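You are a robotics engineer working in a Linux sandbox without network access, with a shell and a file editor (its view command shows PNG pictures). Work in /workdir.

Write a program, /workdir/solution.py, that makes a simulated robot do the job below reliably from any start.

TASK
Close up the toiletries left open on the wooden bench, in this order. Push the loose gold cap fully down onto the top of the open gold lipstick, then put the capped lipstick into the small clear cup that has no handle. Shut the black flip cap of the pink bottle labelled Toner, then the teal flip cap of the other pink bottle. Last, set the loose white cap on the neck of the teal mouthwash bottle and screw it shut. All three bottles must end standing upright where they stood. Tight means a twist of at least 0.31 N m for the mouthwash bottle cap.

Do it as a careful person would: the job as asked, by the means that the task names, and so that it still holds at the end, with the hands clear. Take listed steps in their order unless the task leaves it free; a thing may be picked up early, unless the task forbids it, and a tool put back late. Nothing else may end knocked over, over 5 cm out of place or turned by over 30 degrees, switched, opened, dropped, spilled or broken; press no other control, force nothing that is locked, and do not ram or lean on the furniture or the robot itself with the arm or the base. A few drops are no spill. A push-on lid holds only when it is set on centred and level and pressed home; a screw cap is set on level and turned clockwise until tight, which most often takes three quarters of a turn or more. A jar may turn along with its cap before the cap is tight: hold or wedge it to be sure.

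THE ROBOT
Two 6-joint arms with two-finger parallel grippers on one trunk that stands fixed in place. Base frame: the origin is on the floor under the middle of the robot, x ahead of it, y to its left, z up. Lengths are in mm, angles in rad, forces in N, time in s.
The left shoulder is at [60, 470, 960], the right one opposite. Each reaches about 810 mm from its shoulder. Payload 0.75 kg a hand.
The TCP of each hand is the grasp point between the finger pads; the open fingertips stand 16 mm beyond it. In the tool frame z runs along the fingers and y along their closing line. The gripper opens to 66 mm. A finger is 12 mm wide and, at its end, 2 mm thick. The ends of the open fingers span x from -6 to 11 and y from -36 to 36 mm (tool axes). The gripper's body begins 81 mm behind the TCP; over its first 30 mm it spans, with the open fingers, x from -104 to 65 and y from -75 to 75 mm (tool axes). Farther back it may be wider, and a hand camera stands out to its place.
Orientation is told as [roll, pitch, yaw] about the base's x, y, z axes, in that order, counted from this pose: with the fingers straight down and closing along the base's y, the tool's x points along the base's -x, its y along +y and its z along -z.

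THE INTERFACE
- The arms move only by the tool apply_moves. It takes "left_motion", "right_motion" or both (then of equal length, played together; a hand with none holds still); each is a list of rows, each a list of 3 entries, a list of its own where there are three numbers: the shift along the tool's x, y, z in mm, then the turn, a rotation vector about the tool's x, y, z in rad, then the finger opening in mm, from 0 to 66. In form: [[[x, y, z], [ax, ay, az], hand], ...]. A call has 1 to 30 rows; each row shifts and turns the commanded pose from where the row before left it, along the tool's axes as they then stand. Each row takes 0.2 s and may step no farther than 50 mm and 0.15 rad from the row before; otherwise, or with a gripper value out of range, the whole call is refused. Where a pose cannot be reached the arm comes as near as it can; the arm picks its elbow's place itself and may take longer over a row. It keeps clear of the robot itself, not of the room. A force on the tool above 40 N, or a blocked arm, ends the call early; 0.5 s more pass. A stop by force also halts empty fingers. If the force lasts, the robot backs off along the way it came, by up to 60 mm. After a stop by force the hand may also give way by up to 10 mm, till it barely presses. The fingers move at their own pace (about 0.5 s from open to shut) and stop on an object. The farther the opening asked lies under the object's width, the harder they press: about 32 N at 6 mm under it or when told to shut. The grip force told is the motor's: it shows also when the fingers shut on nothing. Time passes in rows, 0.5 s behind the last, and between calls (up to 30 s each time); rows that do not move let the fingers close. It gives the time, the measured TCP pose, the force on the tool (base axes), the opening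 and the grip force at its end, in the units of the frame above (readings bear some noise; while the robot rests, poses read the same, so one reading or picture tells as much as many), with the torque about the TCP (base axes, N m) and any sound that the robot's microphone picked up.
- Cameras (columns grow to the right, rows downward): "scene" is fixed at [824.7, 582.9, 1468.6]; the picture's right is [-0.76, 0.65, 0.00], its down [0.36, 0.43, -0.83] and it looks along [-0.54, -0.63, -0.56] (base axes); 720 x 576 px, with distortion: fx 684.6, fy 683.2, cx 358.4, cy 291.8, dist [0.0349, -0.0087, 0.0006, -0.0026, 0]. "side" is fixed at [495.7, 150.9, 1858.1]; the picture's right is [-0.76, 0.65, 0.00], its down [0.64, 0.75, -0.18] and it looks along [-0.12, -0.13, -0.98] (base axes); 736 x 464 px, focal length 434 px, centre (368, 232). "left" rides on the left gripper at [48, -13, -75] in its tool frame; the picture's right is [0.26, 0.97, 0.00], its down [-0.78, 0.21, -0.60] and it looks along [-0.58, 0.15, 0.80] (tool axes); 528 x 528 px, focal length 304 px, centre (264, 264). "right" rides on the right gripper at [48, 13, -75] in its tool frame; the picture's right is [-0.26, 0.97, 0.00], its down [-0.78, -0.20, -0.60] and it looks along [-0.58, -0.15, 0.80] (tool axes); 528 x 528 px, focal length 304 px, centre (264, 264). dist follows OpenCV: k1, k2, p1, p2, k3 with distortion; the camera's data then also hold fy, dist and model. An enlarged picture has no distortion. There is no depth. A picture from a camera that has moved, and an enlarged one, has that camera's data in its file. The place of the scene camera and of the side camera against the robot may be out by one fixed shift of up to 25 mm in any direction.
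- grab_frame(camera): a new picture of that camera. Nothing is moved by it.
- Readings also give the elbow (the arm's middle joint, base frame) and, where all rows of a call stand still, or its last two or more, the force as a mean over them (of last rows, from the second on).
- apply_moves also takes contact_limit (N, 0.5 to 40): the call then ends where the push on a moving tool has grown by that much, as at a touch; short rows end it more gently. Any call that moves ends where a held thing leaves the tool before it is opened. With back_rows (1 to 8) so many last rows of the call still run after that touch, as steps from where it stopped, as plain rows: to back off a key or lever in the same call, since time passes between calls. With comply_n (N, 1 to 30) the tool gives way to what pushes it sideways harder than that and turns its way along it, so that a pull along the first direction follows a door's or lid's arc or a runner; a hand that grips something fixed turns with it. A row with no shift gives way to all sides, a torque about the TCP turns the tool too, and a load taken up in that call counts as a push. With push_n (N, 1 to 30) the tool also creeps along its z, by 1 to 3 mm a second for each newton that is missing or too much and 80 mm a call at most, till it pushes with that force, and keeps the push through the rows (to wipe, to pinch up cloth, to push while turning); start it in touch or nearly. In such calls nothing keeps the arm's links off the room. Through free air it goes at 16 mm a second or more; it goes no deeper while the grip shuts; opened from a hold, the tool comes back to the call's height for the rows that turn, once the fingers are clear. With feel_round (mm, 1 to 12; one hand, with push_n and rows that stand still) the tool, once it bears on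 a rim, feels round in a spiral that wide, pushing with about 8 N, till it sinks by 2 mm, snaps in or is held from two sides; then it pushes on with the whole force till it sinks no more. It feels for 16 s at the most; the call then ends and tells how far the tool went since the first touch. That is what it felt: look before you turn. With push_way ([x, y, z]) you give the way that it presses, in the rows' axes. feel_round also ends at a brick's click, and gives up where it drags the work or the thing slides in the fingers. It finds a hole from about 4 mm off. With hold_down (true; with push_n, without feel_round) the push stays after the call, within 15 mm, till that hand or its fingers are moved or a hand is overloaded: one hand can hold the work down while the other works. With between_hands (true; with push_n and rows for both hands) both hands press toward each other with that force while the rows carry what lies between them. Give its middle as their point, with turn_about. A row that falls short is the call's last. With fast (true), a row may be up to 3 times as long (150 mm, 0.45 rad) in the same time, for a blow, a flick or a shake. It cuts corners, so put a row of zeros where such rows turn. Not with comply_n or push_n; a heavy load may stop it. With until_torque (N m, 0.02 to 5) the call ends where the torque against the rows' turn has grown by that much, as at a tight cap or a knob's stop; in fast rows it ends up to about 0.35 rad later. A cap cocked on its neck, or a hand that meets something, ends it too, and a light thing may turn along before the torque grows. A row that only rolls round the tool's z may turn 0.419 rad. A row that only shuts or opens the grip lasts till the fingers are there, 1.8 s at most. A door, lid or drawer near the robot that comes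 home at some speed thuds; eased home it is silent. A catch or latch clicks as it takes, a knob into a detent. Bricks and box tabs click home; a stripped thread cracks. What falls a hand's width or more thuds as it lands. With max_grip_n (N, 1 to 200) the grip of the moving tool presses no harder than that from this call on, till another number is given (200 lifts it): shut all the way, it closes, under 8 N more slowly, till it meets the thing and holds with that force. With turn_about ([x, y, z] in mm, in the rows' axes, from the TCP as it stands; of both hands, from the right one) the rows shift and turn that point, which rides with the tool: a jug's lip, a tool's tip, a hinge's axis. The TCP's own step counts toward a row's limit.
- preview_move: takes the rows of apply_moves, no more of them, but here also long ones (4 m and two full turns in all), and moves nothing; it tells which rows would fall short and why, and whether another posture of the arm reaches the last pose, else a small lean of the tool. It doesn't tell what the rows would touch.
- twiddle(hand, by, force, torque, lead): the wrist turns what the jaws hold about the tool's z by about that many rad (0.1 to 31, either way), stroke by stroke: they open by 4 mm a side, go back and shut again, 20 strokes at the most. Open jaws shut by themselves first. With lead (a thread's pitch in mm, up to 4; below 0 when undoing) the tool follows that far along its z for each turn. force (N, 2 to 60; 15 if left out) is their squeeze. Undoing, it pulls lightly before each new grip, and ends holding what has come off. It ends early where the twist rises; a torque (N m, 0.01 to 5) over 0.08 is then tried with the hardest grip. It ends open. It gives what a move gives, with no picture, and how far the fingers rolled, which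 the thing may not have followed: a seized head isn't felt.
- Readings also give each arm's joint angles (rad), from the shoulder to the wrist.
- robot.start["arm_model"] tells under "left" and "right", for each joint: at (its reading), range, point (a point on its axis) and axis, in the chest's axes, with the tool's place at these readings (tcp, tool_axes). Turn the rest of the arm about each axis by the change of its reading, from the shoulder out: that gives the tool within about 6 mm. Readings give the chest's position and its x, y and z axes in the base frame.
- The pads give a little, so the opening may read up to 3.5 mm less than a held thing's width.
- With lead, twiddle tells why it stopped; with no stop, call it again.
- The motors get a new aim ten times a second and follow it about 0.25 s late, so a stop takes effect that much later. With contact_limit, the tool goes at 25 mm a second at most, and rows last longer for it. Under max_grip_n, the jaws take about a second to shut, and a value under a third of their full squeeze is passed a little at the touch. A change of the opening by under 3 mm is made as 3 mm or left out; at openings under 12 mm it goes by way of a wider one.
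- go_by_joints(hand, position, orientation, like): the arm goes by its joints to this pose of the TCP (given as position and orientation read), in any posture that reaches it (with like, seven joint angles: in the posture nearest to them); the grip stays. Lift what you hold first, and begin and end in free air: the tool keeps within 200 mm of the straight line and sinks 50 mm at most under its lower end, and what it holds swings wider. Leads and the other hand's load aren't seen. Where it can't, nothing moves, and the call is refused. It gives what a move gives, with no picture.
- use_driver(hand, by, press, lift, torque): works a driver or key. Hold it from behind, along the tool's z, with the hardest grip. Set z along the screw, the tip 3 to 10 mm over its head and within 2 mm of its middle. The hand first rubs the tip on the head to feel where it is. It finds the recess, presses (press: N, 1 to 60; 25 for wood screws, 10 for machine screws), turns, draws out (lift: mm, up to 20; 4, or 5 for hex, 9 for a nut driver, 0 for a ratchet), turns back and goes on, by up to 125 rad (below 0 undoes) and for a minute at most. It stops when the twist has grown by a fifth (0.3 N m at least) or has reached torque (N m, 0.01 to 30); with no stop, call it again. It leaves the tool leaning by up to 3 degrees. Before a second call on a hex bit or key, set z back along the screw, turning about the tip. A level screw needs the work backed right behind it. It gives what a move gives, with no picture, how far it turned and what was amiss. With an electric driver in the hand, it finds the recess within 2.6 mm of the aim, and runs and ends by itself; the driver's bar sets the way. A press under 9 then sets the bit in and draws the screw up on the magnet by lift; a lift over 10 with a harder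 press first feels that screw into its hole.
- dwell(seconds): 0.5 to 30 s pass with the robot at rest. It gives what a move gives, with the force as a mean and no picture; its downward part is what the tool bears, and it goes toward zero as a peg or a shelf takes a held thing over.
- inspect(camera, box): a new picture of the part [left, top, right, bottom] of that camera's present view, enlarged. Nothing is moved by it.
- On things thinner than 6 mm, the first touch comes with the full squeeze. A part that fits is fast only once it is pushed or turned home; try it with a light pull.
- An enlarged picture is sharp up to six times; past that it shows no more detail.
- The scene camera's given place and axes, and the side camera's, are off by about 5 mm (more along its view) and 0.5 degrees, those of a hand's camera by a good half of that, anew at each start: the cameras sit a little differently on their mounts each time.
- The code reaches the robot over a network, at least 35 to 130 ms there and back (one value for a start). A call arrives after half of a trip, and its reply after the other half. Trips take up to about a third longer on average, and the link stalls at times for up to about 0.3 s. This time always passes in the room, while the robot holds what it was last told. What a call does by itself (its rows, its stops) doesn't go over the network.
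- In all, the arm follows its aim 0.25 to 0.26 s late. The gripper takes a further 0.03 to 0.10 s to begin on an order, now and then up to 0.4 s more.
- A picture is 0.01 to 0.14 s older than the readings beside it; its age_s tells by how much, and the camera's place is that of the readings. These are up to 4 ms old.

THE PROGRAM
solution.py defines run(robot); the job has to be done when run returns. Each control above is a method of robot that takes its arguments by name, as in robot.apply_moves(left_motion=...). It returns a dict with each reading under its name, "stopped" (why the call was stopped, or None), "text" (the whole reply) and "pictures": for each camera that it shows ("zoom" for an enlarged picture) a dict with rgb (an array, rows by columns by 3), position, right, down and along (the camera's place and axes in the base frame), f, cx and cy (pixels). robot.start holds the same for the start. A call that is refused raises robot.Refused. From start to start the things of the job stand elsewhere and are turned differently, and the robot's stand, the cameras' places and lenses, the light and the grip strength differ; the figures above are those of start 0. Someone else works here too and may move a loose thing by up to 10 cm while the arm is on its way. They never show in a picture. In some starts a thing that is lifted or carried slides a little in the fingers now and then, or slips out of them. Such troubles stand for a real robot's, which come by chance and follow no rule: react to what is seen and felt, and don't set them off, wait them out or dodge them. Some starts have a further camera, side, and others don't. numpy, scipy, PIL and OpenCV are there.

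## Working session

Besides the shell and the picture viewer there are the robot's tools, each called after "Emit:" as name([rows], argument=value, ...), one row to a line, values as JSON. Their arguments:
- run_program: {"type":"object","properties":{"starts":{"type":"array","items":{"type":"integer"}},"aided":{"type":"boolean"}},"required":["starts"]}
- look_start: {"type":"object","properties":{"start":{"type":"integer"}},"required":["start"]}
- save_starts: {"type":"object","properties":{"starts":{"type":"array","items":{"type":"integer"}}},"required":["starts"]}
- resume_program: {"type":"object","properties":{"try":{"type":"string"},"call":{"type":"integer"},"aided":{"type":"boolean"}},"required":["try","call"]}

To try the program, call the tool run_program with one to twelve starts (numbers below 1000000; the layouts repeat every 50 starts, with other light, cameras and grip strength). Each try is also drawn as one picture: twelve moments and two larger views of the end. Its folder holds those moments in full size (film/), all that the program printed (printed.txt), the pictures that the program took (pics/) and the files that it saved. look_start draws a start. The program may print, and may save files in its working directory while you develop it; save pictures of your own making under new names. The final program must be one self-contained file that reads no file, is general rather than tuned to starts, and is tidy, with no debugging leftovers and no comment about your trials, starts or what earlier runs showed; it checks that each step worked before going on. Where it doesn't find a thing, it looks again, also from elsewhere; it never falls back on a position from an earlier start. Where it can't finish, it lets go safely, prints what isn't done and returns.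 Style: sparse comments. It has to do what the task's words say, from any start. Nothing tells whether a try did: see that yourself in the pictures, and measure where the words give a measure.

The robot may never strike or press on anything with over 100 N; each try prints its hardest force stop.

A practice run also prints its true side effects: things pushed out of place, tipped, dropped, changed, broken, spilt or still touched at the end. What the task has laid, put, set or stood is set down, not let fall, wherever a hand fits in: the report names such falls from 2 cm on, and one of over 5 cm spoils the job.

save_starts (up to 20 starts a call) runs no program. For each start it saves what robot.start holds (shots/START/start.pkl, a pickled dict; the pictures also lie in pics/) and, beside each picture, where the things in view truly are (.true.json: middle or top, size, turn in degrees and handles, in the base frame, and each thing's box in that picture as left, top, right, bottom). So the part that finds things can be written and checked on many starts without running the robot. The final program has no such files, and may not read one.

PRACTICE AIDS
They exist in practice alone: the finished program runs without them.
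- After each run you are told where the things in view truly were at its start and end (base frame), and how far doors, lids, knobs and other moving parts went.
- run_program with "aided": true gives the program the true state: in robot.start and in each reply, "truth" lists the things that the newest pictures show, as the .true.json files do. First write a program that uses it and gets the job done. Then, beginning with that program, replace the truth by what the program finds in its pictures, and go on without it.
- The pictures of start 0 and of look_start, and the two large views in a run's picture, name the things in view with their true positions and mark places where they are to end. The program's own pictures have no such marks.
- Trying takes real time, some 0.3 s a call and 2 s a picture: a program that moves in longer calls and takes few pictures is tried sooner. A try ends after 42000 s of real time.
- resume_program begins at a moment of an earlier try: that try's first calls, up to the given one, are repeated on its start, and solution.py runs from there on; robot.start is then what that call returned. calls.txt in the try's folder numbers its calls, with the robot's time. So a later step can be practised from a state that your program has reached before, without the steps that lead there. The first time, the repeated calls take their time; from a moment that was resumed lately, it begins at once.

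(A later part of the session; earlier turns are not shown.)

```bash
cd /workdir/dev; sed -n 355,484p parts/a_base.py; cat parts/b_vision.py
```

```text
                laid = self.lay_out(rgb, H)
                mask = wood_mask(laid) & self.mask
                if mask.sum() < 4000:
                    return None
                x, y, w, h = cv2.boundingRect(mask.astype(np.uint8))
                box = np.s_[y:y + h, x:x + w]
                seen, known = grain(laid[box], mask[box], fine), self.grain[fine][box]
                rows, columns = (2 * k for k in np.nonzero(mask[box][::2, ::2]))
                at = np.c_[columns + x, rows + y]
                middle, half = at.mean(0), at.std(0) * 0.8 + 1
                slope = np.stack(np.gradient((seen + known) / 2)[::-1], -1)[rows, columns]
                J = np.einsum("ni,nij->nj", slope, warp_basis((at - middle) / half)) @ from_corners
                miss = (known - seen)[rows, columns]
                agreement = blur(seen * known, 10)[rows, columns]
                weight = np.clip(agreement - 0.15, 0.02, 1) / (1 + miss ** 2)
                information = J.T * weight @ J
                step = 1.3 * np.linalg.solve(information + np.eye(8), J.T @ (weight * miss)).reshape(4, 2)
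                anchors = middle + corners * half
                H = H @ cv2.getPerspectiveTransform(np.float32(anchors), np.float32(anchors + step))
                if abs(step).max() < 0.06:
                    break
        if np.corrcoef(seen[rows, columns], known[rows, columns])[0, 1] < 0.35:
            return None
        return anchors, mapped(H, anchors), np.linalg.inv(information / 12 + np.eye(8) / 25) + 0.01 * np.eye(8)


class Calibration:
    """Where the scene camera, the bench and the hands truly are, as against the readings."""
    # scene camera's shift and turn, bench height; for each arm joint offsets, sag, shoulder shift, camera's turn
    SPREAD = np.r_[[14] * 3, [0.5 * DEG] * 3, 30,
                   np.tile(np.r_[np.r_[1, 1, 1.2, 3, 3, 3, 0.4, 0.4, 0.4] * DEG, [1.5] * 3, [0.2 * DEG] * 3], 2)]
    PLAY = np.r_[np.r_[0.05, 0.08, 0.08, 0.1, 0.1, 0.1] * DEG, [0.35] * 3]
    BENCH_GUESS = 850.0

    def __init__(self, start):
        self.x = np.zeros(len(self.SPREAD))
        self.scene_told = told_pose(start["pictures"]["scene"])
        self.shoulder = {side: np.array(start["chest position"]) + start["arm_model"][side]["point"][1] for side in SIDES}
        self.mount = {side: (CAMERA_AT[side], CAMERA_AXES[side]) for side in SIDES}
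        self.play = {side: np.zeros(9) for side in SIDES}
        self.sightings = []
        self.map = None

    @property
    def bench(self):
        return self.BENCH_GUESS + self.x[6]

    def scene_pose(self, x=None):
        x = self.x if x is None else x
        return self.scene_told[0] + x[:3], rot(x[3:6]) @ self.scene_told[1]

    def errors(self, side, q, x=None, play=None):
        """Joint errors, the shoulder's place and the hand camera's turn."""
        own = (self.x if x is None else x)[7:].reshape(2, -1)[SIDES.index(side)]
        play = self.play[side] if play is None else play
        upper, fore, hand = np.sin([q[1] + CRANK, q[1] + q[2], q[1] + q[2] + q[4] * np.cos(q[3])])
        sag = np.array([0, own[6] * (upper + 0.8 * fore + 0.3 * hand - 1.2), own[7] * (fore + 0.5 * hand - 1), 0,
                        own[8] * hand * np.cos(q[3]), 0])
        return own[:6] + sag + play[:6], self.shoulder[side] + own[9:12] + play[6:], own[12:]

    def body(self, side, q, x=None, play=None):
        offsets, shoulder, _ = self.errors(side, q, x, play)
        p, R, elbow, wrist = forward(q + offsets)
        return p + shoulder, R, elbow + shoulder, wrist + shoulder

    def joints(self, side, p, R, near):
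        """The readings at which the tool truly has this pose, or None."""
        true = inverse(p - self.errors(side, near)[1], R, near)
        if true is None:
            return None
        return true - self.errors(side, true - self.errors(side, true)[0])[0]

    def camera_on_tool(self, side, x=None):
        turn = rot(self.errors(side, np.zeros(6), x)[2])
        return PINCH + turn @ (self.mount[side][0] - PINCH), turn @ self.mount[side][1]

    def camera_pose(self, side, q, x=None, play=None):
        p, R = self.body(side, q, x, play)[:2]
        at, axes = self.camera_on_tool(side, x)
        return p + R @ at, R @ axes

    def misfit(self, sighting, x, play):
        side, q, hand_rays, scene_rays, _ = sighting
        height = self.BENCH_GUESS + x[6]
        hits = [mapped(np.linalg.inv(plane_to_rays(*pose, height)), rays)
                for pose, rays in ((self.camera_pose(side, q, x, play), hand_rays), (self.scene_pose(x), scene_rays))]
        return (hits[0] - hits[1]).ravel()

    def weigh(self, sighting):
        """A sighting's misfit, its inverse covariance with the joints' play in it, and the play that explains it."""
        miss, J = jacobian(lambda play: self.misfit(sighting, self.x, play), np.zeros(9), self.PLAY * 0.1)
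        weight = np.linalg.inv(sighting[4] + J * self.PLAY ** 2 @ J.T)
        return miss, weight, -self.PLAY ** 2 * (J.T @ weight @ miss)

    def solve(self, rounds):
        for _ in range(rounds):
            information, pull = np.diag(self.SPREAD ** -2), -self.x / self.SPREAD ** 2
            for sighting in self.sightings:
                miss, weight, _ = self.weigh(sighting)
                J = jacobian(lambda x: self.misfit(sighting, x, np.zeros(9)), self.x, self.SPREAD * 1e-3)[1]
                weight = weight / np.sqrt(1 + miss @ weight @ miss / 25)
                information, pull = information + J.T @ weight @ J, pull - J.T @ weight @ miss
            self.x = self.x + np.linalg.solve(information, pull)

    def count(self, side):
        return sum(sighting[0] == side for sighting in self.sightings)

    def sight(self, side, q, picture):
        """Take in one picture of a hand camera; tells whether its grain was recognised."""
        new = self.count(side) < 3
        view = View(picture, *self.camera_pose(side, q))
        H = (view.K @ plane_to_rays(view.p, view.R, self.bench)
             @ np.linalg.inv(plane_to_rays(*self.scene_pose(), self.bench)) @ self.map.to_rays)
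        close = view.f / (view.p[2] - self.bench) * 0.4
        rgb = cv2.GaussianBlur(view.rgb, (0, 0), close) if close > 0.5 else view.rgb
        found = self.map.match(rgb, self.map.search(rgb, H) if new else H, (2, 1))
        if found is None:
            return False
        anchors, pixels, covariance = found
        sighting = (side, q, mapped(np.linalg.inv(view.K), pixels), mapped(self.map.to_rays, anchors), covariance)
        before = self.x
        self.sightings.append(sighting)
        self.solve(6 if new else 2)
        miss, weight, play = self.weigh(sighting)
        if miss @ weight @ miss > 120:
            self.x = before
            self.sightings.pop()
            return False
        self.play[side] = play
        return True


# ---------------------------------------------------------------- finding things

LEVEL = np.eye(3)


class Shape:
    """A solid of revolution. Outline, rings and spots are (radius, height); rings show as edges, spots bear a colour."""

    def __init__(self, name, outline, rings, spots, least_fit=0.6, clear_from=np.inf):
        self.name, self.rings, self.spots, self.least_fit, self.clear_from = name, rings, spots, least_fit, clear_from
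        self.outline = np.array(outline, float)
        self.radius, self.height = self.outline.max(0)
        self.skin = np.array([flat(a) * np.interp(z, *self.outline.T[::-1]) + UP * z
                              for a in np.arange(0, 360, 18) * DEG for z in np.linspace(0, self.height, 9)])

    def hides(self, points, eye):
        ray = points[:, None] + unit(eye - points)[:, None] * np.geomspace(0.8, 120, 22)[:, None]
        solid = np.interp(ray[..., 2], self.outline[:, 1], self.outline[:, 0], 0, 0) * (ray[..., 2] < self.clear_from)
        return (np.hypot(ray[..., 0], ray[..., 1]) < solid - 0.25).any(1)

    def edges(self, p, R, eye):
        """Points and tangents of the edges that show from the eye when the foot is at p with the axes R."""
        eye, spacing = (eye - p) @ R, self.radius / 8
        polar, tangents = [np.zeros((0, 3))], [np.zeros((0, 3))]
        for r, z in self.rings:
            a = np.linspace(0, 2 * np.pi, max(int(6 * r / spacing), 12), endpoint=False) + bearing(eye)
            polar.append(np.c_[a * 0 + r, a, a * 0 + z])
            tangents.append(np.c_[-np.sin(a), np.cos(a), a * 0])
        for (r0, z0), (r1, z1) in zip(self.outline, self.outline[1:]):
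            slope = (r1 - r0) / max(z1 - z0, 1e-6)
            cosine = (r0 + slope * (eye[2] - z0)) / max(norm(eye[:2]), 1e-6)
            count = int((z1 - z0) * norm(unit(eye - UP * z0)[:2]) / spacing)
            if abs(cosine) < 1 and count:
                z = z0 + (np.arange(count) + 0.5) / count * (z1 - z0)
                for a in bearing(eye) + np.arccos(cosine) * np.array([1, -1]):
                    polar.append(np.c_[r0 + slope * (z - z0), z * 0 + a, z])
                    tangents.append(np.tile(unit(flat(a) * slope + UP), (count, 1)))
        (r, a, z), tangents = np.vstack(polar).T, np.vstack(tangents)
        points = np.c_[r * np.cos(a), r * np.sin(a), z]
        shown = ~self.hides(points, eye)
        return p + points[shown] @ R.T, tangents[shown] @ R.T


def shown_edges(shape, p, R, view):
    points, tangents = shape.edges(p, R, view.p)
    uv, normals = view.normals(points, tangents)
    keep = view.shows(uv)
    return points[keep], uv[keep], normals[keep]


def edge_scores(shape, p, R, views, shifts, slack):
    """How well the pictures' edges run along the shape's for each shift, from -1 to 1, and how many views tell."""
    total, weight = np.zeros(len(shifts)), 0
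    for view in views:
        points, _, normals = shown_edges(shape, p, R, view)
        share = len(points) / max(len(shape.edges(p, R, view.p)[0]), 1)
        if share > 0.25:
            found = sample(view.edge_ways(slack * view.scale(points[0])), view.project(points + shifts[:, None]))
            nx, ny = normals.T
            total += share * (found[..., 0] * (nx * nx - ny * ny) + found[..., 1] * 2 * nx * ny).mean(1)
            weight += share
    return total / max(weight, 1e-6), weight


def fit_pose(shape, p, R, views, spread, reaches=(2.0, 1.4, 1.0, 0.6, 0.4, 0.4)):
    """Refine a pose on the pictures' edges. The spread is the doubt in the middle's place and in the tilt."""
    middle, x = p + R[:, 2] * shape.height / 2, np.zeros(5)
    spread = np.asarray(spread, float)

    def moved(x):
        axes = R @ rot([x[3], x[4], 0])
        return middle + R @ x[:3] - axes[:, 2] * shape.height / 2, axes

    for reach in reaches:
        information, pull = np.diag(spread ** -2), -x / spread ** 2
        at, axes = moved(x)
        for view in views:
            points, uv, normals = shown_edges(shape, at, axes, view)
            if len(points) < 8:
                continue
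            scale, own = view.scale(points[0]), (points - at) @ axes
            span = max(reach * scale, 2.0)
            offsets = np.linspace(-1.5, 1.5, 19) * span
            profile = sample(view.levels(span / 6), uv[:, None] + normals[:, None] * offsets[:, None])
            steps = np.linalg.norm(np.gradient(profile, axis=1), axis=2)
            miss, strength = peaks(steps * np.exp(-0.3 * (offsets / span) ** 2), offsets)
            J = jacobian(lambda v: view.project(moved(v)[0] + own @ moved(v)[1].T), x, [0.01] * 3 + [1e-4] * 2)[1]
            J = np.einsum("ni,nij->nj", normals, J)
            weight = strength ** 2 / (strength ** 2 + 0.03 ** 2) / (1 + (2.5 * miss / span) ** 2) / (0.5 + (0.25 * scale) ** 2)
            information, pull = information + J.T * weight @ J, pull + J.T @ (weight * miss)
        x = x + np.linalg.solve(information, pull)
    return moved(x)


def colour_scores(shape, feet, views):
    total, count = np.zeros(len(feet)), 1.0
    for view in views:
        facing = unit((view.p - feet) * [1, 1, 0])
        for r, z, colour in shape.spots:
            uv = view.project(feet + r * facing + z * UP)
            shown = view.shows(uv) / len(shape.spots)
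            total, count = total + shown * view.likeness(colour, uv), count + shown
    return total / count


def refine(shape, foot, views, reach, step):
    """The foot of a standing thing that is within reach of this place, and how well it fits the pictures."""
    steps = np.arange(-reach, reach + 0.1, step)
    shifts = grid(steps, steps, [0])
    scores = edge_scores(shape, foot, LEVEL, views, shifts, 1.2 * step)[0]
    foot = fit_pose(shape, foot + shifts[scores.argmax()], LEVEL, views, [5, 5, 0.01, 1e-4, 1e-4])[0]
    return foot, agreement(shape, foot, LEVEL, views)


def agreement(shape, p, R, views):
    return edge_scores(shape, p, R, views, np.zeros((1, 3)), 0.6)[0][0]


def search(shape, views, middle, reach, hints):
    """Where the thing stands in a rectangle about the middle, or None."""
    xs, ys = (np.arange(-r, r + 1, 4.0) for r in reach)
    feet = middle + grid(xs, ys, [0])
    colours = colour_scores(shape, feet, views)
    table = blur(colours.reshape(len(xs), len(ys)), 0.5 + shape.radius / 25)
    tops = np.flatnonzero(table == cv2.dilate(table, np.ones((7, 7))))
    found = []
    for foot in [*feet[tops[np.argsort(-table.ravel()[tops])[:8]]], *hints]:
        foot, edges = refine(shape, foot, views, 6 + shape.radius / 4, 1 + shape.radius / 24)
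        found.append((edges, colour_scores(shape, foot[None], views)[0], foot))
    edges, colour, foot = max(found, key=lambda f: f[0] + f[1])
    return foot if edges > 0.25 and colour > 0.12 else None


def lid_pose(shape, foot, way, angle):
    """The pose of a flip lid that hinges on the side toward the bearing way."""
    hinge = foot + flat(way) * (shape.outline[-1, 0] + 0.6) + UP * (shape.height + 0.5)
    R = rot_z(way) @ rot_y(angle)
    return hinge - R[:, 0] * (shape.outline[-1, 0] + 0.6), R


def with_lid_down(shape):
    r, top = shape.outline[-1] + [0, 6]
    return Shape(shape.name, [*shape.outline, (r, top)], [*shape.rings[:2], (r - 0.2, top)], shape.spots, 0.48)


def find_lid(shape, foot, views):
    """The bearing of a bottle's hinge and the angle that its lid stands open by."""
    r, _, colour = shape.spots[0]
    lid = Shape("lid", [(r, 0), (r, 5.5)], [(r - 0.3, 0.7), (r - 0.3, 4.8)], [])
    spots = np.array([[0, 0, 2.7], [-12, 0, 2.7], [-6, 11, 2.7], [-6, -11, 2.7]])

    def score(way, angle, slack):
        p, R = lid_pose(shape, foot, way, angle)
        uv = [(view, view.project(p + spots @ R.T)) for view in views]
        colours = np.concatenate([view.likeness(colour, at)[view.shows(at)] for view, at in uv] + [[0]]).mean()
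        return colours + (edge_scores(lid, p, R, views, np.zeros((1, 3)), slack)[0][0] if colours > 0.3 else 0)

    poses = np.vstack([[0, 0], grid(np.arange(0, 360, 12), np.arange(20, 151, 10))]) * DEG
    best = max(poses, key=lambda pose: score(*pose, 2.5))
    return max(best + grid(np.arange(-8, 9, 2), np.arange(-6, 7, 3)) * DEG, key=lambda pose: score(*pose, 1.0))


# Colours as against the wood's: log red over green, log green over blue and log green, then the spread of each.
GOLD = (0.21, 0.6, -0.55, 0.1, 0.25, 0.45)
CORAL = (0.68, 0.08, -0.9, 0.22, 0.15, 0.5)
HAZE = (-0.07, -0.1, -0.22, 0.04, 0.05, 0.14)
PINK = (0.23, -0.12, -0.5, 0.11, 0.1, 0.45)
BLACK = (-0.03, -0.1, -1.3, 0.13, 0.16, 0.45)
TEAL = (-0.78, -0.14, -0.35, 0.25, 0.15, 0.6)
MINT = (-0.27, -0.12, -0.45, 0.1, 0.1, 0.35)
WHITE = (-0.14, -0.21, 0.2, 0.06, 0.08, 0.2)

LIPSTICK_CAP = Shape("lipstick cap", [(10.4, 0), (10.4, 45.2), (9.6, 46)], [(10.3, 0), (10, 45.7)],
                     [(10, 8, GOLD), (10, 22, GOLD), (10, 36, GOLD), (0, 44, GOLD)])
LIPSTICK = Shape("lipstick", [(10.4, 0), (10.4, 27.5), (7.1, 27.6), (7.1, 48.6), (5.8, 48.7), (5.8, 59.5), (1.7, 67.4)],
                 [(10.4, 0), (10.3, 27.4), (7, 48.5), (5.9, 49), (5.8, 59.5), (1.7, 67.4)],
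                 [(10, 25, GOLD), (7, 38, GOLD), (5, 54, CORAL), (3, 60, CORAL)])
CUP = Shape("rinsing cup", [(29.5, 0), (31.4, 10), (36.2, 95)], [(36, 95), (33.3, 95), (27.5, 5)],
            [(0, 10, HAZE), (31, 20, HAZE), (33, 50, HAZE), (35, 80, HAZE), (-20, 70, HAZE)], 0.42, 0)
TONER = Shape("toner bottle", [(21, 0), (21, 114), (16.4, 122), (16.4, 141.5)], [(20, 0), (16.5, 122), (16.2, 141.5)],
              [(16.4, 132, BLACK), (0, 140, BLACK), (21, 8, PINK), (21, 82, PINK), (21, 100, PINK)], 0.52)
CLEANSER = Shape("cleanser bottle", [(22, 0), (22, 121), (17.3, 129), (17.3, 148.3)],
                 [(21, 0), (17.3, 129), (17.1, 148.3), (3, 148.5)],
                 [(17.3, 139, TEAL), (8, 148, TEAL), (22, 8, PINK), (22, 90, PINK), (22, 105, PINK)], 0.52)
MOUTHWASH = Shape("mouthwash bottle", [(30.2, 0), (30.2, 124), (28, 132), (21, 141), (11.7, 149), (11.7, 168)],
                  [(28, 0), (14.5, 152), (11.5, 152), (11.8, 168)],
                  [(30, 12, MINT), (30, 34, GOLD), (27, 133, MINT), (20, 141, MINT), (13, 152, WHITE)], 0.6, 124)
SCREW_CAP = Shape("mouthwash bottle cap", [(14.6, 0), (14.5, 15.8)], [(14.6, 0), (14.3, 15.8)],
                  [(0, 16, WHITE), (10, 16, WHITE), (-10, 16, WHITE)])
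CAPPED_LIPSTICK = Shape("capped lipstick", [(10.4, 0), (10.4, 72.8), (9.6, 73.6)], [(10.4, 0), (10, 73.3)],
                        [(10, 26, GOLD), (10, 45, GOLD), (10, 64, GOLD), (0, 72, GOLD)])
CAP_ON_NECK = Shape(SCREW_CAP.name, SCREW_CAP.outline, [(14.5, -6.5), *SCREW_CAP.rings], SCREW_CAP.spots)
CAPPED_MOUTHWASH = Shape(MOUTHWASH.name, [*MOUTHWASH.outline[:-1], (11.7, 158.2), (14.6, 158.3), (14.5, 174)],
                         [(28, 0), (14.5, 152), (14.6, 158.3), (14.3, 174)], MOUTHWASH.spots, 0.4, 124)
```

```bash
cd /workdir/dev; cat parts/d_cell.py; cat go.sh gs.sh build.sh tr.py sub.py s2.py; ls
```

```text
# ---------------------------------------------------------------- the bench and what is on it

TALLEST, NECK_SEAT = 190.0, 158.5
# x, y (mirrored for the right hand), height, turn, lean, roll
SURVEY = np.array([(300, 300, 255, 0, 0, 0), (330, 130, 255, 0, 0.05, -0.6), (430, 250, 245, 1.3, 0.3, 1.2),
                   (310, 20, 255, 0, 0.35, 0.3), (470, 60, 260, 0, 0.55, -1.9), (480, 230, 255, 0, 0.2, -2.3),
                   (420, 330, 250, -1.0, 0.45, 0.2)])


class Thing:
    """Stands on the bench at its foot, or is held with its foot and axes (at, axes) in the tool's frame."""

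    def __init__(self, shape):
        self.shape, self.foot, self.lid, self.at, self.axes = shape, None, None, None, None
        self.home, self.base, self.seen, self.strictness = None, None, False, 1.0

    @property
    def lean(self):
        return angle_between(self.axes[:, 2], -UP)

    def above(self, height):
        if self.foot is None or not self.seen:
            raise Trouble(f"the {self.shape.name} was not found")
        return self.foot + UP * height

    def over_lid(self, forward, height):
        """A point this far in front of a flip lid's hinge and this high above it."""
        return self.above(self.shape.height + 0.5 + height) + flat(self.lid[0]) * (self.shape.outline[-1, 0] + 0.6 - forward)

    def posts(self):
        """Upright cylinders (x, y, radius, top) that enclose it."""
        outline = self.shape.outline
        posts = [[*self.foot[:2], max(a[0], b[0]), self.foot[2] + b[1]] for a, b in zip(outline, outline[1:])]
        if self.lid is not None:
            p, R = lid_pose(self.shape, self.foot, *self.lid)
            for x, y in ((-19, 0), (-12, 12), (-12, -12), (0, 15), (0, -15), (0, 0)):
                at = p + R @ [x, y, 3]
                posts.append([at[0], at[1], 6, at[2] + 3])
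        return posts


class Cell:
    def __init__(self, robot):
        self.robot, self.calibration, self.heard = robot, Calibration(robot.start), []
        self.left, self.right = self.arms = [Arm(self, side) for side in SIDES]
        self.things = [Thing(shape) for shape in (LIPSTICK_CAP, LIPSTICK, CUP, TONER, CLEANSER, MOUTHWASH, SCREW_CAP)]
        self.views, self.surveys, self.blanket, self.nearest = [], 0, TALLEST, np.inf

    def take(self, reply):
        for arm in self.arms:
            arm.read(reply)
        if reply.get("heard"):
            self.heard += re.findall("[a-z]+", str(reply["heard"]))
        return reply

    def posts(self, skip=()):
        standing = [thing for thing in self.things if thing.foot is not None and thing not in skip]
        return np.array([post for thing in standing for post in thing.posts()] + [[0, 0, 0, 0]])

    def clearance(self, arm, q, opening=None, skip=(), other_q=None):
        """The least gap between an arm and everything else; the bench itself may be approached."""
        points, radii = arm.shape(q, opening)
        over = points[:, 2] - radii - self.calibration.bench
        gap = np.maximum(over + (-self.blanket if self.blanket else 20), 240 - points[:, 0] - radii).min()
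        low = over < TALLEST + 50
        if low.any():
            posts = self.posts(skip)
            out, over = cdist(points[low, :2], posts[:, :2]) - posts[:, 2], points[low, 2:] - posts[:, 3]
            gaps = np.hypot(np.maximum(out, 0), np.maximum(over, 0)) + np.minimum(np.maximum(out, over), 0)
            gap = min(gap, (gaps.min(1) - radii[low]).min())
        other = self.arms[arm is self.left]
        other_q = other.q if other_q is None else other_q
        if norm(self.calibration.body(other.side, other_q)[0] - points[0]) < 450:
            theirs, their_radii = other.shape(other_q)
            gap = min(gap, (cdist(points[::-3], theirs[::-3]) - radii[::-3, None] - their_radii[::-3]).min() - 5)
        return gap

    def merit(self, arm, points, R, on_tool=PINCH, opening=None, skip=(), other_q=None):
        """How good an attitude is for visiting these points: room counts, a straight elbow or wrist counts against it."""
        qs = [arm.solve(point, R, on_tool) for point in points]
        if any(q is None for q in qs):
            return -np.inf
        bends = [q[4] * flat(q[3]) for q in qs]
        bend = np.linalg.norm(bends + [np.mean(bends, 0)], axis=1).min()
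        room = min(self.clearance(arm, q, opening, skip, other_q) for q in qs) if bend > LEAST_BEND else 0
        strain = max(0, 0.85 - min(q[2] for q in qs)) + max(0, 0.3 - bend)
        return min(room, 18) - 25 * strain if room > 4 else -np.inf

    def attitudes(self, arm, visits, leans=np.arange(0, 0.9, 0.06)):
        """One attitude for each visit (points, opening, things to disregard), all with the same lean."""
        best, chosen = -np.inf, None
        for lean in leans:
            if 18 - 15 * lean < best:
                break
            picks = []
            for points, opening, skip in visits:
                pick = -np.inf, None
                for turn in sorted(np.arange(-2.4, 2.41, 0.2), key=abs):
                    cost, R = (1 + 15 * lean) * abs(turn), attitude(arm.heading(points[0]) + turn, lean)
                    if 18 - cost > pick[0]:
                        pick = max(pick, (self.merit(arm, points, R, PINCH, opening, skip) - cost, R), key=lambda p: p[0])
                picks.append(pick)
            merit = min(pick[0] for pick in picks) - 15 * lean
            if merit > best:
                best, chosen = merit, [pick[1] for pick in picks]
        if chosen is None:
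            raise Trouble(f"the {arm.side} hand has no room to work")
        return chosen

    def park(self, arm):
        place = arm.shoulder * [1, 1, 0] + [250, 0, self.calibration.bench + 290]
        if norm(arm.point(PINCH) - place) > 30:
            arm.travel(place, attitude(0, 0.25))

    def survey(self):
        """Look over the bench with all cameras, calibrate on its grain and find the things."""
        calibration, shots = self.calibration, []
        self.blanket, self.surveys = TALLEST, self.surveys + 1
        for arm in self.arms:
            self.park(arm)
            if not arm.held:
                arm.set_grip(OPEN)
        scene = self.robot.grab_frame(camera="scene")["pictures"]["scene"]
        if calibration.map is None:
            h, w = scene["rgb"].shape[:2]
            boxes = [[i * w // 3, j * h // 3, (i + 1) * w // 3, (j + 1) * h // 3] for i in range(3) for j in range(3)]
            calibration.map = BenchMap([self.robot.inspect(camera="scene", box=box)["pictures"]["zoom"] for box in boxes],
                                       calibration.bench)
        for arm in self.arms:
            s, pictures = np.sign(arm.shoulder[1]), []
            for x, y, z, turn, lean, roll in SURVEY + (self.surveys - 1) % 3 * np.array([-12, 25, 0, 0, 0.03, 0.15]):
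                point = np.array([x, s * y, calibration.bench + z - 11 + (arm.held.shape.height if arm.held else 0)])
                R = attitude(arm.heading(point) + s * turn, lean, s * roll)
                if arm.solve(point, R) is not None:
                    arm.travel(point, R)
                    pictures.append(self.robot.grab_frame(camera=arm.side)["pictures"][arm.side])
                    shots.append((arm, arm.view(pictures[-1]), arm.q))
            if calibration.count(arm.side) == 0:
                calibration.mount[arm.side] = fit_mount(arm.side, pictures, arm.opening)
            self.park(arm)
        for arm, view, q in shots:
            calibration.sight(arm.side, q, view.picture)
        if min(calibration.count(side) for side in SIDES) < 4:
            raise Trouble("the hand cameras could not be matched to the bench")
        for arm, view, q in shots:
            view.p, view.R = calibration.camera_pose(arm.side, q, play=np.zeros(9))
        self.views = [view for _, view, _ in shots] + [View(scene, *calibration.scene_pose())]
        for thing in self.things:
            if thing.at is None and thing.base is None:
                self.find(thing)
        for thing in self.things:
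            if thing.base:
                thing.foot = thing.base.foot + UP * (NECK_SEAT if thing.shape is CAP_ON_NECK else 0)
        self.nearest = min([self.nearest] + [thing.foot[0] for thing in self.things if thing.foot is not None])
        self.blanket = 0

    def find(self, thing):
        bench = self.calibration.bench
        hints = [] if thing.foot is None else [np.r_[thing.foot[:2], bench]]
        foot = search(thing.shape, self.views, np.array([480, 30, bench]), (220, 500), hints)
        thing.seen = foot is not None
        if thing.seen:
            thing.foot = foot
        if thing.seen and thing.shape in (TONER, CLEANSER):
            way, angle = find_lid(thing.shape, foot, self.views)
            thing.lid = (way, angle) if angle > 40 * DEG or thing.lid is None else (thing.lid[0], angle)

    def locate(self, arm, thing):
        """Make sure of a standing thing from close by and measure its place, and with it what the hand holds."""
        shape, view = thing.shape, arm.look()
        foot = thing.above(0) * [1, 1, 0] + UP * (self.calibration.bench + (NECK_SEAT if thing.base else 0))
        points = foot + shape.skin[shape.skin[:, 2] > shape.height - 100]
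        if arm.held:
            p, R = arm.pose
            load = p + (arm.held.at + arm.held.shape.skin @ arm.held.axes.T) @ R.T
            points = np.vstack([points, load])
            view.hide(load)
        close = arm.zoom(view, points)
        if arm.held:
            self.check_hold(arm, close)
        foot, fit = max((refine(shape, foot, [close], reach, 1) for reach in (2, 6, 16)),
                        key=lambda found: found[1] - norm(found[0] - foot) / 150)
        if fit * min(0.6 + 10 * colour_scores(shape, foot[None], [view])[0], 1) < shape.least_fit * thing.strictness:
            thing.strictness = 0.7
            raise Trouble(f"the {shape.name} does not show where it was")
        thing.foot = foot

    def check_hold(self, arm, view):
        """Measure how the held thing sits in the fingers, and hide it from the view."""
        thing, (p, R) = arm.held, arm.pose
        bare = View(view.picture, view.p, view.R)
        shifts = grid(np.arange(-4, 4.1, 1), [0], np.arange(-6, 6.1, 1.5)) @ R.T
        poses = []
        for tilt in np.arange(-0.36, 0.37, 0.06):
            at, axes = p + R @ (PINCH + rot_y(tilt) @ (thing.at - PINCH)), R @ rot_y(tilt) @ thing.axes
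            scores = edge_scores(thing.shape, at, axes, [bare], shifts, 0.8)[0] - 0.1 * abs(tilt)
            poses.append((scores.max(), at + shifts[scores.argmax()], axes))
        at, axes = fit_pose(thing.shape, *max(poses, key=lambda pose: pose[0])[1:], [bare], [2, 2, 2, 0.02, 0.05])
        if agreement(thing.shape, at, axes, [bare]) < 0.3:
            raise Trouble(f"the {thing.shape.name} does not sit well in the fingers")
        thing.at, thing.axes = (at - p) @ R, R.T @ axes
        view.hide(at + thing.shape.skin @ axes.T, margin=3)
#!/bin/bash
# go.sh module [tape call]
/workdir/dev/build.sh
cat > /workdir/solution.py <<F
import sys; sys.path.insert(0,'/workdir/dev')
from rec import auto
import $1
def run(robot):
    $1.main(auto(robot,'$2',${3:-0}))
F
#!/bin/bash
# gs.sh module run call [args] : stub that resumes from a kept state
/workdir/dev/build.sh
cat > /workdir/solution.py <<F
import sys; sys.path.insert(0,'/workdir/dev')
from rec import Rec
import snap, tr, $1
def run(robot):
    rb=Rec(robot); rb.n=$3
    tr.S.rb=rb; tr.S.f=open('log.txt','w'); tr.install()
    $1.main(snap.restore(rb,'$2',$3),${4:-})
F
#!/bin/bash
cat /workdir/dev/parts/[a-z]_*.py > /workdir/dev/sol.py
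"""dev wrapper: runs the job with a trace in log.txt"""
import sol, traceback, functools, os
from sol import *
np.set_printoptions(precision=1,suppress=True,linewidth=250)
S=type('S',(),dict(rb=None,f=None,depth=0,last={},job=None,close=None,fit=0))
def log(*a):
    if S.f: print(f'[{S.rb.n} {S.rb.t:.0f}]',*a,file=S.f,flush=True)
NAMES={'capped lipstick':'lipstick'}
def truth(shape):
    t=S.rb.truth.get(NAMES.get(shape.name,shape.name))
    return None if t is None else t
def tfoot(shape):
    t=truth(shape)
    return np.full(3,np.nan) if t is None else np.r_[t['centre'][:2],t['foot_top_z'][0]]
def changes():
    out=[]
    for n,t in S.rb.truth.items():
        now=np.r_[t['centre'],t.get('tilt',0),t.get('now',0)]
        if n in S.last and abs(now-S.last[n]).max()<1.5: continue
        if n in S.last: out.append(f"{n.replace('bottle','b').replace('mouthwash','mw')} {now[:3].astype(int)}"+(f" t{t['tilt']}" if t.get('tilt') else '')+(f" a{t['now']}" if 'now' in t else ''))
        S.last[n]=now
    return ' T: '+'; '.join(out) if out else ''
def wrap(cls,name,fmt,quiet=False):
    if not hasattr(cls,name): return
    f=getattr(cls,name)
    @functools.wraps(f)
    def g(self,*a,**k):
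        d=S.depth; S.depth+=quiet
        try: r=f(self,*a,**k)
        except Trouble as e:
            S.depth=d; log(name,'TROUBLE',e,changes()); raise
        S.depth=d
        if d==0: log(name,fmt(self,r,*a,**k),changes())
        return r
    setattr(cls,name,g)
def rel(arm,v,P): return rot_z(arm.heading(P)).T@v
def f_move(arm,r,target,R,on_tool=PINCH,*a,**k): return f"{arm.side[0]} to {target-[0,0,arm.calibration.bench]} miss {rel(arm,arm.point(on_tool)-target,target)} ang {norm(rotvec(R.T@arm.pose[1]))/DEG:.1f}"
def draw(v,shape,p,R,col):
    pts=shape.edges(p,R,v.p)[0]
    for u in v.project(pts)[::2]: cv2.circle(v.img,(int(u[0]*16),int(u[1]*16)),14,col,-1,cv2.LINE_AA,4)
def f_locate(cell,r,arm,thing,*a,**k):
    s=f"{thing.shape.name} {thing.foot[:2]} moved {(thing.foot-S.before)[:2]} err {(thing.foot-tfoot(thing.shape))} fit {S.fit:.2f} seen {cell.calibration.play[arm.side].any()}"
    if arm.held: h=arm.held; s+=f" | held at {h.at} lean {np.arctan2(h.axes[0,2],-h.axes[2,2])/DEG:.1f} side {h.axes[1,2]/DEG:.1f} err {arm.point(h.at)-tfoot(h.shape)}"
    return s
def install():
    if hasattr(sol,'traced'): return
    sol.traced=True
    wrap(Arm,'travel',f_move,True); wrap(Arm,'glide',f_move,True); wrap(Arm,'settle',f_move,True)
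    wrap(Arm,'dip',lambda arm,r,on,depth:f"{depth:.1f} at {arm.point(on)-[0,0,arm.calibration.bench]}",True)
    wrap(Arm,'rise',lambda arm,r,h:f"{h} op {arm.opening}",True)
    wrap(Arm,'grasp',lambda arm,r,t,*a:f"{t.shape.name} op {arm.opening} at {t.at} lean {t.lean:.2f}",True)
    wrap(Arm,'release',lambda arm,r,o:f"op {arm.opening}",True)
    wrap(Arm,'roll',lambda arm,r,a:f"q5 {arm.q[5]:.2f} Mz {arm.moment[2]} other {arm.cell.arms[arm is arm.cell.left].moment[2]} op {arm.opening} {arm.point(ROLL_AXIS)}",True)
    press=Arm.press
    def p(arm,on,spot,forces,*a,**k):
        def gen():
            for F in forces:
                log('   press',F,rel(arm,arm.point(on)-spot,spot),'F',S.force[arm.side],'op',arm.opening,arm.cell.heard,changes()); yield F
        return press(arm,on,spot,gen(),*a,**k)
    Arm.press=p
    wrap(Arm,'press',lambda arm,r,on,spot,*a,**k:f"-> {r} {rel(arm,arm.point(on)-spot,spot)}",True)
    take=Cell.take
    def t(cell,reply):
        S.force={s:np.array(reply[s+'_contact_force']) for s in SIDES}
        if reply.get('heard'): log('HEARD',reply['heard'])
        if reply.get('stopped'): log('STOPPED',reply['stopped'])
        return take(cell,reply)
    Cell.take=t
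    refine=sol.refine
    def rf(shape,foot,views,*a,**k):
        r=refine(shape,foot,views,*a,**k)
        if S.close is None or r[1]>S.fit: S.fit=r[1]; S.found=r[0]
        S.close=views[0]; return r
    sol.refine=rf
    locate=Cell.locate
    def lo(cell,arm,thing,*a,**k):
        S.before=thing.foot; S.close=None
        try: return locate(cell,arm,thing,*a,**k)
        finally:
            v=S.close
            if v is not None and S.f:
                v.img=v.rgb.copy(); draw(v,thing.shape,S.found,LEVEL,(0,255,0))
                if arm.held: draw(v,arm.held.shape,arm.point(arm.held.at),arm.pose[1]@arm.held.axes,(255,0,255))
                cv2.imwrite(f'L{S.rb.n:03d}.jpg',v.img[...,::-1])
    Cell.locate=lo
    wrap(Cell,'locate',f_locate,True)
    wrap(Cell,'survey',lambda c,r,*a:f"bench {c.calibration.bench:.1f} n {len(c.calibration.sightings)} "+'; '.join(f"{t.shape.name} {None if t.foot is None else (t.foot-tfoot(t.shape))[:2]} {'' if t.lid is None else np.array(t.lid)/DEG}" for t in c.things),True)
    for n in ('cap_lipstick','stow_lipstick','shut_lid','cap_mouthwash','screw_mouthwash','recover','carry','tighten','plan_hold','plan_swipe','withdraw','put_back'):
        wrap(Job,n,lambda j,r,*a,**k:'DONE ==========' if r is None else f'{r[0].side} {[s for s,_ in r[2]]}' if isinstance(r[2],list) else f'{r[0].side} {r[1][:,2]*10}')
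def main(rb):
    S.rb=rb; S.f=open('log.txt','w') if rb.robot else sys.stdout; S.last={}; S.depth=0; install()
    try: sol.run(rb)
    except Exception: log(traceback.format_exc()); traceback.print_exc()
    log('END',changes())
import sys
def sub(f,a,b):
    f='/workdir/dev/'+{'a':'parts/a_base.py','b':'parts/b_vision.py','c':'parts/c_arm.py','d':'parts/d_cell.py','e':'parts/e_job.py'}.get(f,f)
    s=open(f).read(); assert s.count(a)==1,(f,a,s.count(a)); open(f,'w').write(s.replace(a,b))
from tr import *
def state(b):
    T=S.rb.truth; n=b.shape.name
    return f"a {T[n+' lid']['now']} tilt {T[n].get('tilt')} c {T[n]['centre']}"
def main(job,paths):
    cell=job.cell; b=job.toner; arm,R,tip=job.plan_swipe(b); across=np.cross(UP,flat(b.lid[0])); aside=-4*across*(across@R[:,2])
    arm.glide(b.over_lid(*SWIPE[0]),R,tip+[0,0,15])
    arm.settle(b.over_lid(*SWIPE[0])+aside,R,tip,tolerance=3,rise=3)
    for path in paths:
        arm.settle(b.over_lid(*path[0])+aside,R,tip,tolerance=3,rise=3)
        print('from',arm.point(tip)-b.over_lid(0,0))
        for stop in path[1:]:
            arm.glide(b.over_lid(*stop)+aside,R,tip,SLOW)
            S.rb.grab_frame(camera=arm.side)
            print(stop,arm.point(tip)-b.over_lid(0,0),state(b))
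__pycache__
an1.py
an2.py
an3.py
an4.py
an5.py
an6.py
an7.py
an8.py
build.sh
col1.py
ds.py
exp1.py
exp10.py
exp2.py
exp3.py
exp4.py
exp5.py
exp6.py
exp7.py
exp8.py
exp9.py
ext.py
fing.py
fitm.py
go.sh
grain.py
gs.sh
hview.py
hview2.py
kin.py
last.sh
layouts.pkl
lg.sh
lib0.py
lt.py
mont.py
ortho.py
parts
parts_v1
parts_v2
plan1.py
plan2.py
plan3.py
poses_004_start0.pkl
poses_004_start5.pkl
pt.py
rec.py
rp.py
s1.py
s2.py
sets
snap.py
snaps
sol.py
sol_027.py
sol_v1.py
st.py
sub.py
summ.py
summ2.py
sw.py
tile.py
tr.py
v1.py
v2.py
v3.py
v4.py
v5.py
```

```bash
cd /workdir/dev; cat sw.py st.py snap.py rec.py lg.sh; python sw.py 027; ls /workdir; ls /workdir/tries | tail -30
```

```text
"""lid angle and bottle tilt along each swipe"""
import sys,glob,re
for d in sorted(sum((glob.glob(f'/workdir/runs/{p}*') for p in sys.argv[1:]),[])):
    L=open(d+'/log.txt').read().split('\n')
    for i,l in enumerate(L):
        if 'plan_swipe' in l and 'TROUBLE' not in l:
            out=[d[-7:].replace('start',''),l.split('plan_swipe')[1].strip().replace('  ',' ')[:24].ljust(24)]
            for k in L[i+5:i+11]:
                a=re.search(r'lid \[[^\]]*\]( t\d+)? a([-\d.]+)',k); t=re.search(r'(toner|cleanser) b \[[^\]]*\] t(\d+)',k); z=re.search(r'miss \[([^\]]*)\]',k)
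                out.append((f"{float(z.group(1).split()[2]):+.0f}" if z else '  ')+' '+(f"{float(a.group(2)):3.0f}" if a else '  .')+(f"t{t.group(2)}" if t else '').ljust(3)+'|')
            f=[re.search(r'press (\d+)',k).group(1) for k in L[i:i+32] if re.search(r'\]\s+press \d',k)]
            print(*out,f[-2:-1])
"""short statistics of traced runs"""
import sys,glob,re
for d in sorted(sum((glob.glob(f'/workdir/runs/{p}*') for p in sys.argv[1:]),[])):
    L=open(d+'/log.txt').read().split('\n'); out=[d.split('/')[-1]]; dips=0; pr=[]; drift=0
    for l in L:
        if re.search(r'\] dip',l): dips+=1
        m=re.search(r'\]\s+press (\d+) \[([^\]]*)\]',l)
        if m:
            v=[float(x) for x in m.group(2).split()]; drift=max(drift,(v[0]**2+v[1]**2)**.5); last=(prev if 'click' in l or 'snap' in l else m.group(1)); prev=m.group(1)
        if 'press ->' in l: pr.append(f"{last}{'' if 'True' in l else 'x'}/{drift:.0f}"); drift=0
        m=re.search(r'\] (cap_lipstick|shut_lid|cap_mouthwash) DONE',l)
        if m: out.append(f"{m.group(1)[:5]}:{dips}d {' '.join(pr)} |"); dips=0; pr=[]
    fits=[(float(m.group(2)),m.group(1)) for l in L for m in [re.search(r'locate ([a-z ]*) \[.* fit ([\d.]+)',l)] if m]
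    out.append('minfit %.2f %s'%min(fits)[:2] if fits else ''); out.append('TROUBLES %d'%sum('TROUBLE' in l for l in L))
    print(*out)
"""snap.py run call... : keep the job's state as it is when the given calls have returned"""
import sys,pickle,copy; sys.path.insert(0,'/workdir/dev')
from rec import *
import sol
def dump(job,run,n):
    c=job.cell; r,v=c.robot,getattr(c,'views',None); c.robot=None; c.views=[1]
    names={id(s):k for k,s in vars(sol).items() if isinstance(s,sol.Shape)}
    class P(pickle.Pickler):
        def persistent_id(s,o): return names.get(id(o))
    P(open(f'/workdir/dev/snaps/{run}_{n}.pkl','wb')).dump(job); c.robot,c.views=r,v
def restore(robot,run,n):
    class U(pickle.Unpickler):
        def persistent_load(s,k): return getattr(sol,k)
    job=U(open(f'/workdir/dev/snaps/{run}_{n}.pkl','rb')).load(); job.cell.robot=robot
    if 'left_position' in robot.start: job.cell.take(robot.start)
    return job
if __name__=='__main__':
    run=sys.argv[1]; calls=[int(a) for a in sys.argv[2:]]
    rb=Rec(None,run,max(calls)); job=sol.Job(rb); ga=Rec.__getattr__
    # the state is kept just before the next call is made; an arm's aim is the one from before that call
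    aims={}
    take=sol.Cell.take
    def t(cell,reply):
        aims.update({a.side:(a.aim.copy(),a.grip) for a in cell.arms}); return take(cell,reply)
    sol.Cell.take=t
    def g(s,name):
        if s.n in calls:
            now={a.side:(a.aim,a.grip,a.anchored) for a in job.cell.arms}
            for a in job.cell.arms: a.aim,a.grip=aims[a.side]; a.anchored=True
            dump(job,run,s.n); calls.remove(s.n)
            for a in job.cell.arms: a.aim,a.grip,a.anchored=now[a.side]
        return ga(s,name)
    Rec.__getattr__=g
    try: job.run()
    except EndOfTape: pass
"""dev harness: record replies, replay them, continue live"""
import pickle, cv2, numpy as np, os, traceback, time
class EndOfTape(BaseException): pass
def pack(r):
    r=dict(r)
    r['pictures']={k:dict(v,rgb=cv2.imencode('.png',v['rgb'])[1]) for k,v in r.get('pictures',{}).items()}
    return r
def unpack(r):
    r=dict(r)
    r['pictures']={k:dict(v,rgb=cv2.imdecode(v['rgb'],1)) for k,v in r.get('pictures',{}).items()}
    return r
def load(run):
    out=[]
    with open(f'/workdir/runs/{run}/tape.pkl','rb') as f:
        while True:
            try: out.append(pickle.load(f))
            except EOFError: return out
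def key(r): return [r.get(k) for k in ('left_position','right_position','left_joint angles','right_joint angles')]
def auto(robot,tape=None,upto=None):
    """resumed: check the tape against the robot's state"""
    if robot.start.get('time_s',0)==0: return Rec(robot)
    T=load(tape); last=[r for _,_,r in T[:upto+1] if 'left_position' in r][-1]
    if 'left_position' in robot.start:
        d=max(abs(np.array(a)-b).max() for a,b in zip(key(last),key(robot.start)))
        assert d<1.5,('tape does not match',d)
    return Rec(robot,tape,upto)
class Rec:
    def __init__(s,robot=None,tape=None,upto=None,strict=True):
        s.robot=robot; s.n=0; s.tape=load(tape) if tape else None; s.upto=(len(s.tape)-1 if upto is None else upto) if tape else 0
        s.start=unpack(s.tape[0][2]) if tape else robot.start; s.truth={}; s.strict=strict; s.t=0
        s.Refused=robot.Refused if robot else type('Refused',(Exception,),{})
        s.f=open('tape.pkl','wb') if robot else None
        s.note('start',{},s.start)
    def note(s,name,kw,r):
        for t in r.get('truth',[]) or []: s.truth[t['name']]=t
        s.t=r.get('time_s',s.t)
        if s.f: pickle.dump((name,kw,pack(r)),s.f); s.f.flush()
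    def __getattr__(s,name):
        def call(**kw):
            s.n+=1
            if s.n<=s.upto:
                nm,_,r=s.tape[s.n]
                if nm!=name: print('tape mismatch at',s.n,nm,name); raise EndOfTape()
                r=unpack(r)
            elif s.robot is None: raise EndOfTape()
            else: r=getattr(s.robot,name)(**kw)
            s.note(name,kw,r)
            if r.get('stopped'): print(f'   [{s.n}] stopped:',r['stopped'])
            return r
        return call
#!/bin/bash
# lg.sh [run-prefix] : the log of a run (newest by default)
cd /workdir/runs; d=$(ls -d ${1:-[0-9]}* | tail -1); echo $d; cat $d/log.txt | sed 's/lipstick/l/g; s/mouthwash bottle/mw/g; s/ bottle//g; s/\[ */[/g; s/  */ /g'
27 right [ 4.7 6.4 -6.1]    +0   .   | -2  80   | -2  44   | -1  29   | -1  17   |      .   | ['11']
27 right [ 1.8 0.8 -9.8]    +0   .   | +0  81   | +3  48   | +0  33   | -0  23   |      .   | ['11']
28 left [ 4.8 -7.4 -4.7]    +0   .   | -1  80   | -0  46   | +0  30   | -0  18   |      .   | ['13']
28 right [ 3.1 1.6 -9.4]    -2   .   | +1  77   | +2  49   | -1  33   | +0  24   |      .   | ['7']
29 right [ 4.6 6.5 -6.1]    -2   .   | -1  82   | -2  48   | -1  32   | -1  21   |      .   | ['5']
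29 right [ 1.8 0.9 -9.8]    -1   .   | -0  76   | -0  45   | +0  33   | -1  22   |      .   | ['15']
30 right [ 3.4 5.3 -7.8]    -3   .   | -2  85   | +1  52   | -2  27   | -1  21   |     19   | ['7']
30 right [ 1.1 0.4 -9.9]    +0   .   | +2  81   | +1  43   | -1  29   | -1  20   |      .   | ['15']
32 left [ 3.7 -6.4 -6.7]    +1   .   | -2  86   | -2  46   | -2  29   | -2  17   |      .   | ['9']
32 right [ 2.4 1.4 -9.6]    -0   .   | -1  76   | +2  48   | +1  33   | +1  24   |      .   | ['15']
34 left [ 4.4 -6. -6.7]     -2   .   | -1  76   | -2  47   | -0  32   | -2  18   |     16   | ['7']
34 right [ 2.4 1.4 -9.6]    -0   .   | -1  82   | -2  46   | -1  33   | -1  22   |      .   | ['5']
35 left [ 5.5 -6.9 -4.7]    -2   .   | -4  97t3 | -2  95t8 | +0  95t10| -1  95t12|     95t10| []
36 left [ 4.8 -7.4 -4.7]    -2   .   | -5  91   | -4  90t6 | -1  90t9 | -1  89t11|     89t9 | []
dev
pics
runs
shots
solution.py
start0ls: cannot access '/workdir/tries': No such file or directory
```

```bash
cd /workdir/dev; cat lt.py rp.py; ls -la sets | head -30; du -sh /workdir/runs; df -h /workdir | tail -1
```

```text
import sys,glob,pickle,collections; sys.path.insert(0,'/workdir/dev')
from sol import *
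np.set_printoptions(precision=1,suppress=True,linewidth=200)
SH={s.name:s for s in (LIPSTICK_CAP,LIPSTICK,CUP,TONER,CLEANSER,MOUTHWASH,SCREW_CAP,CAPPED_LIPSTICK)}
def recs():
    for f in sorted(glob.glob('/workdir/dev/sets/loc_*.pkl')):
        for c in pickle.load(open(f,'rb')):
            s=SH[c['shape']]; c['S']=s if len(s.outline)==len(c['outline']) else with_lid_down(s); yield c
if __name__=='__main__':
    fits=collections.defaultdict(list)
    for c in recs():
        fits[c['shape'],c['measure'],c['based'],len(c['outline'])].append((c['fit'],colour_scores(c['S'],c['found'][None],[c['view']])[0]))
        if c['based']:
            o=[c['run'],c['n'],'old',(c['found']-c['start'])[:2],round(c['fit'],2)]
            for z in (-5.5,-6.5,-7.5):
                S=Shape('x',SCREW_CAP.outline,[(14.5,z),*SCREW_CAP.rings],SCREW_CAP.spots)
                f,fit=refine(S,c['start'],[c['close']]); o+=['|',(f-c['start'])[:2],round(fit,2)]
            print(*o)
    for k,v in fits.items(): v=np.array(v); print(k,len(v),'fit %.2f..%.2f'%(v[:,0].min(),v[:,0].max()),'col %.2f..%.2f'%(v[:,1].min(),v[:,1].max()))
"""replay runs with the program as it ran; keep what each locate saw"""
import sys,glob,pickle,io,contextlib; sys.path.insert(0,'/workdir/dev')
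from rec import *
import sol
from sol import *
refine0=sol.refine; locate0=Cell.locate; out=[]
def rf(shape,foot,views,*a,**k):
    r=refine0(shape,foot,views,*a,**k)
    if len(views)==1: cur.update(shape=shape.name,start=foot,close=views[0],found=r[0],fit=r[1],outline=shape.outline,rings=shape.rings)
    return r
look0=Arm.look
def look(arm):
    v=look0(arm); cur['view']=v; return v
def lo(cell,arm,thing,measure=True):
    global cur
    cur=dict(run=run_,n=rb.n,measure=measure,based=thing.base is not None,held=arm.held and (arm.held.shape.name,arm.held.at,arm.held.axes),pose=arm.pose,lid=thing.lid)
    locate0(cell,arm,thing,measure); out.append(cur); c=cur; cur={}
    for k in ('close','view'): c[k].cache={}; c[k].tones=None
sol.refine=rf; Cell.locate=lo; Arm.look=look; cur={}
for d in sorted(glob.glob(f'/workdir/runs/{sys.argv[1]}*')):
    run_=d.split('/')[-1]; rb=Rec(None,run_); out=[]
    try: sol.run(rb)
    except EndOfTape: print('tape ended',run_,rb.n)
    pickle.dump(out,open(f'/workdir/dev/sets/loc_{run_}.pkl','wb'))
total 599168
drwxr-xr-x 2 agent agent     4096 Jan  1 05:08 .
drwxr-xr-x 8 agent agent     4096 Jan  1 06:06 ..
-rw-r--r-- 1 agent agent 43163595 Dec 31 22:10 022_start1.pkl
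-rw-r--r-- 1 agent agent 28416828 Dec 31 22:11 022_start2.pkl
-rw-r--r-- 1 agent agent 24870593 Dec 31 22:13 022_start3.pkl
-rw-r--r-- 1 agent agent 36117352 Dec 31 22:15 022_start4.pkl
-rw-r--r-- 1 agent agent 27172838 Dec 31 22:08 022_start5.pkl
-rw-r--r-- 1 agent agent 27246081 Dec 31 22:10 022_start6.pkl
-rw-r--r-- 1 agent agent 26537982 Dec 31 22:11 022_start7.pkl
-rw-r--r-- 1 agent agent 33877128 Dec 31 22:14 022_start8.pkl
-rw-r--r-- 1 agent agent 44647426 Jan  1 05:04 loc_026_start1020.pkl
-rw-r--r-- 1 agent agent 51344614 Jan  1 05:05 loc_026_start119.pkl
-rw-r--r-- 1 agent agent 46879820 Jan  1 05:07 loc_026_start14.pkl
-rw-r--r-- 1 agent agent 44647425 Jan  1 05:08 loc_026_start322.pkl
-rw-r--r-- 1 agent agent 44647427 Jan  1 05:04 loc_026_start50021.pkl
-rw-r--r-- 1 agent agent 44647425 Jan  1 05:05 loc_026_start624.pkl
-rw-r--r-- 1 agent agent 44647426 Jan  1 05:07 loc_026_start7423.pkl
-rw-r--r-- 1 agent agent 44647427 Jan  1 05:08 loc_026_start999925.pkl
3.5G	/workdir/runs
/dev/vda        252G  5.8G   76G   8% /
```

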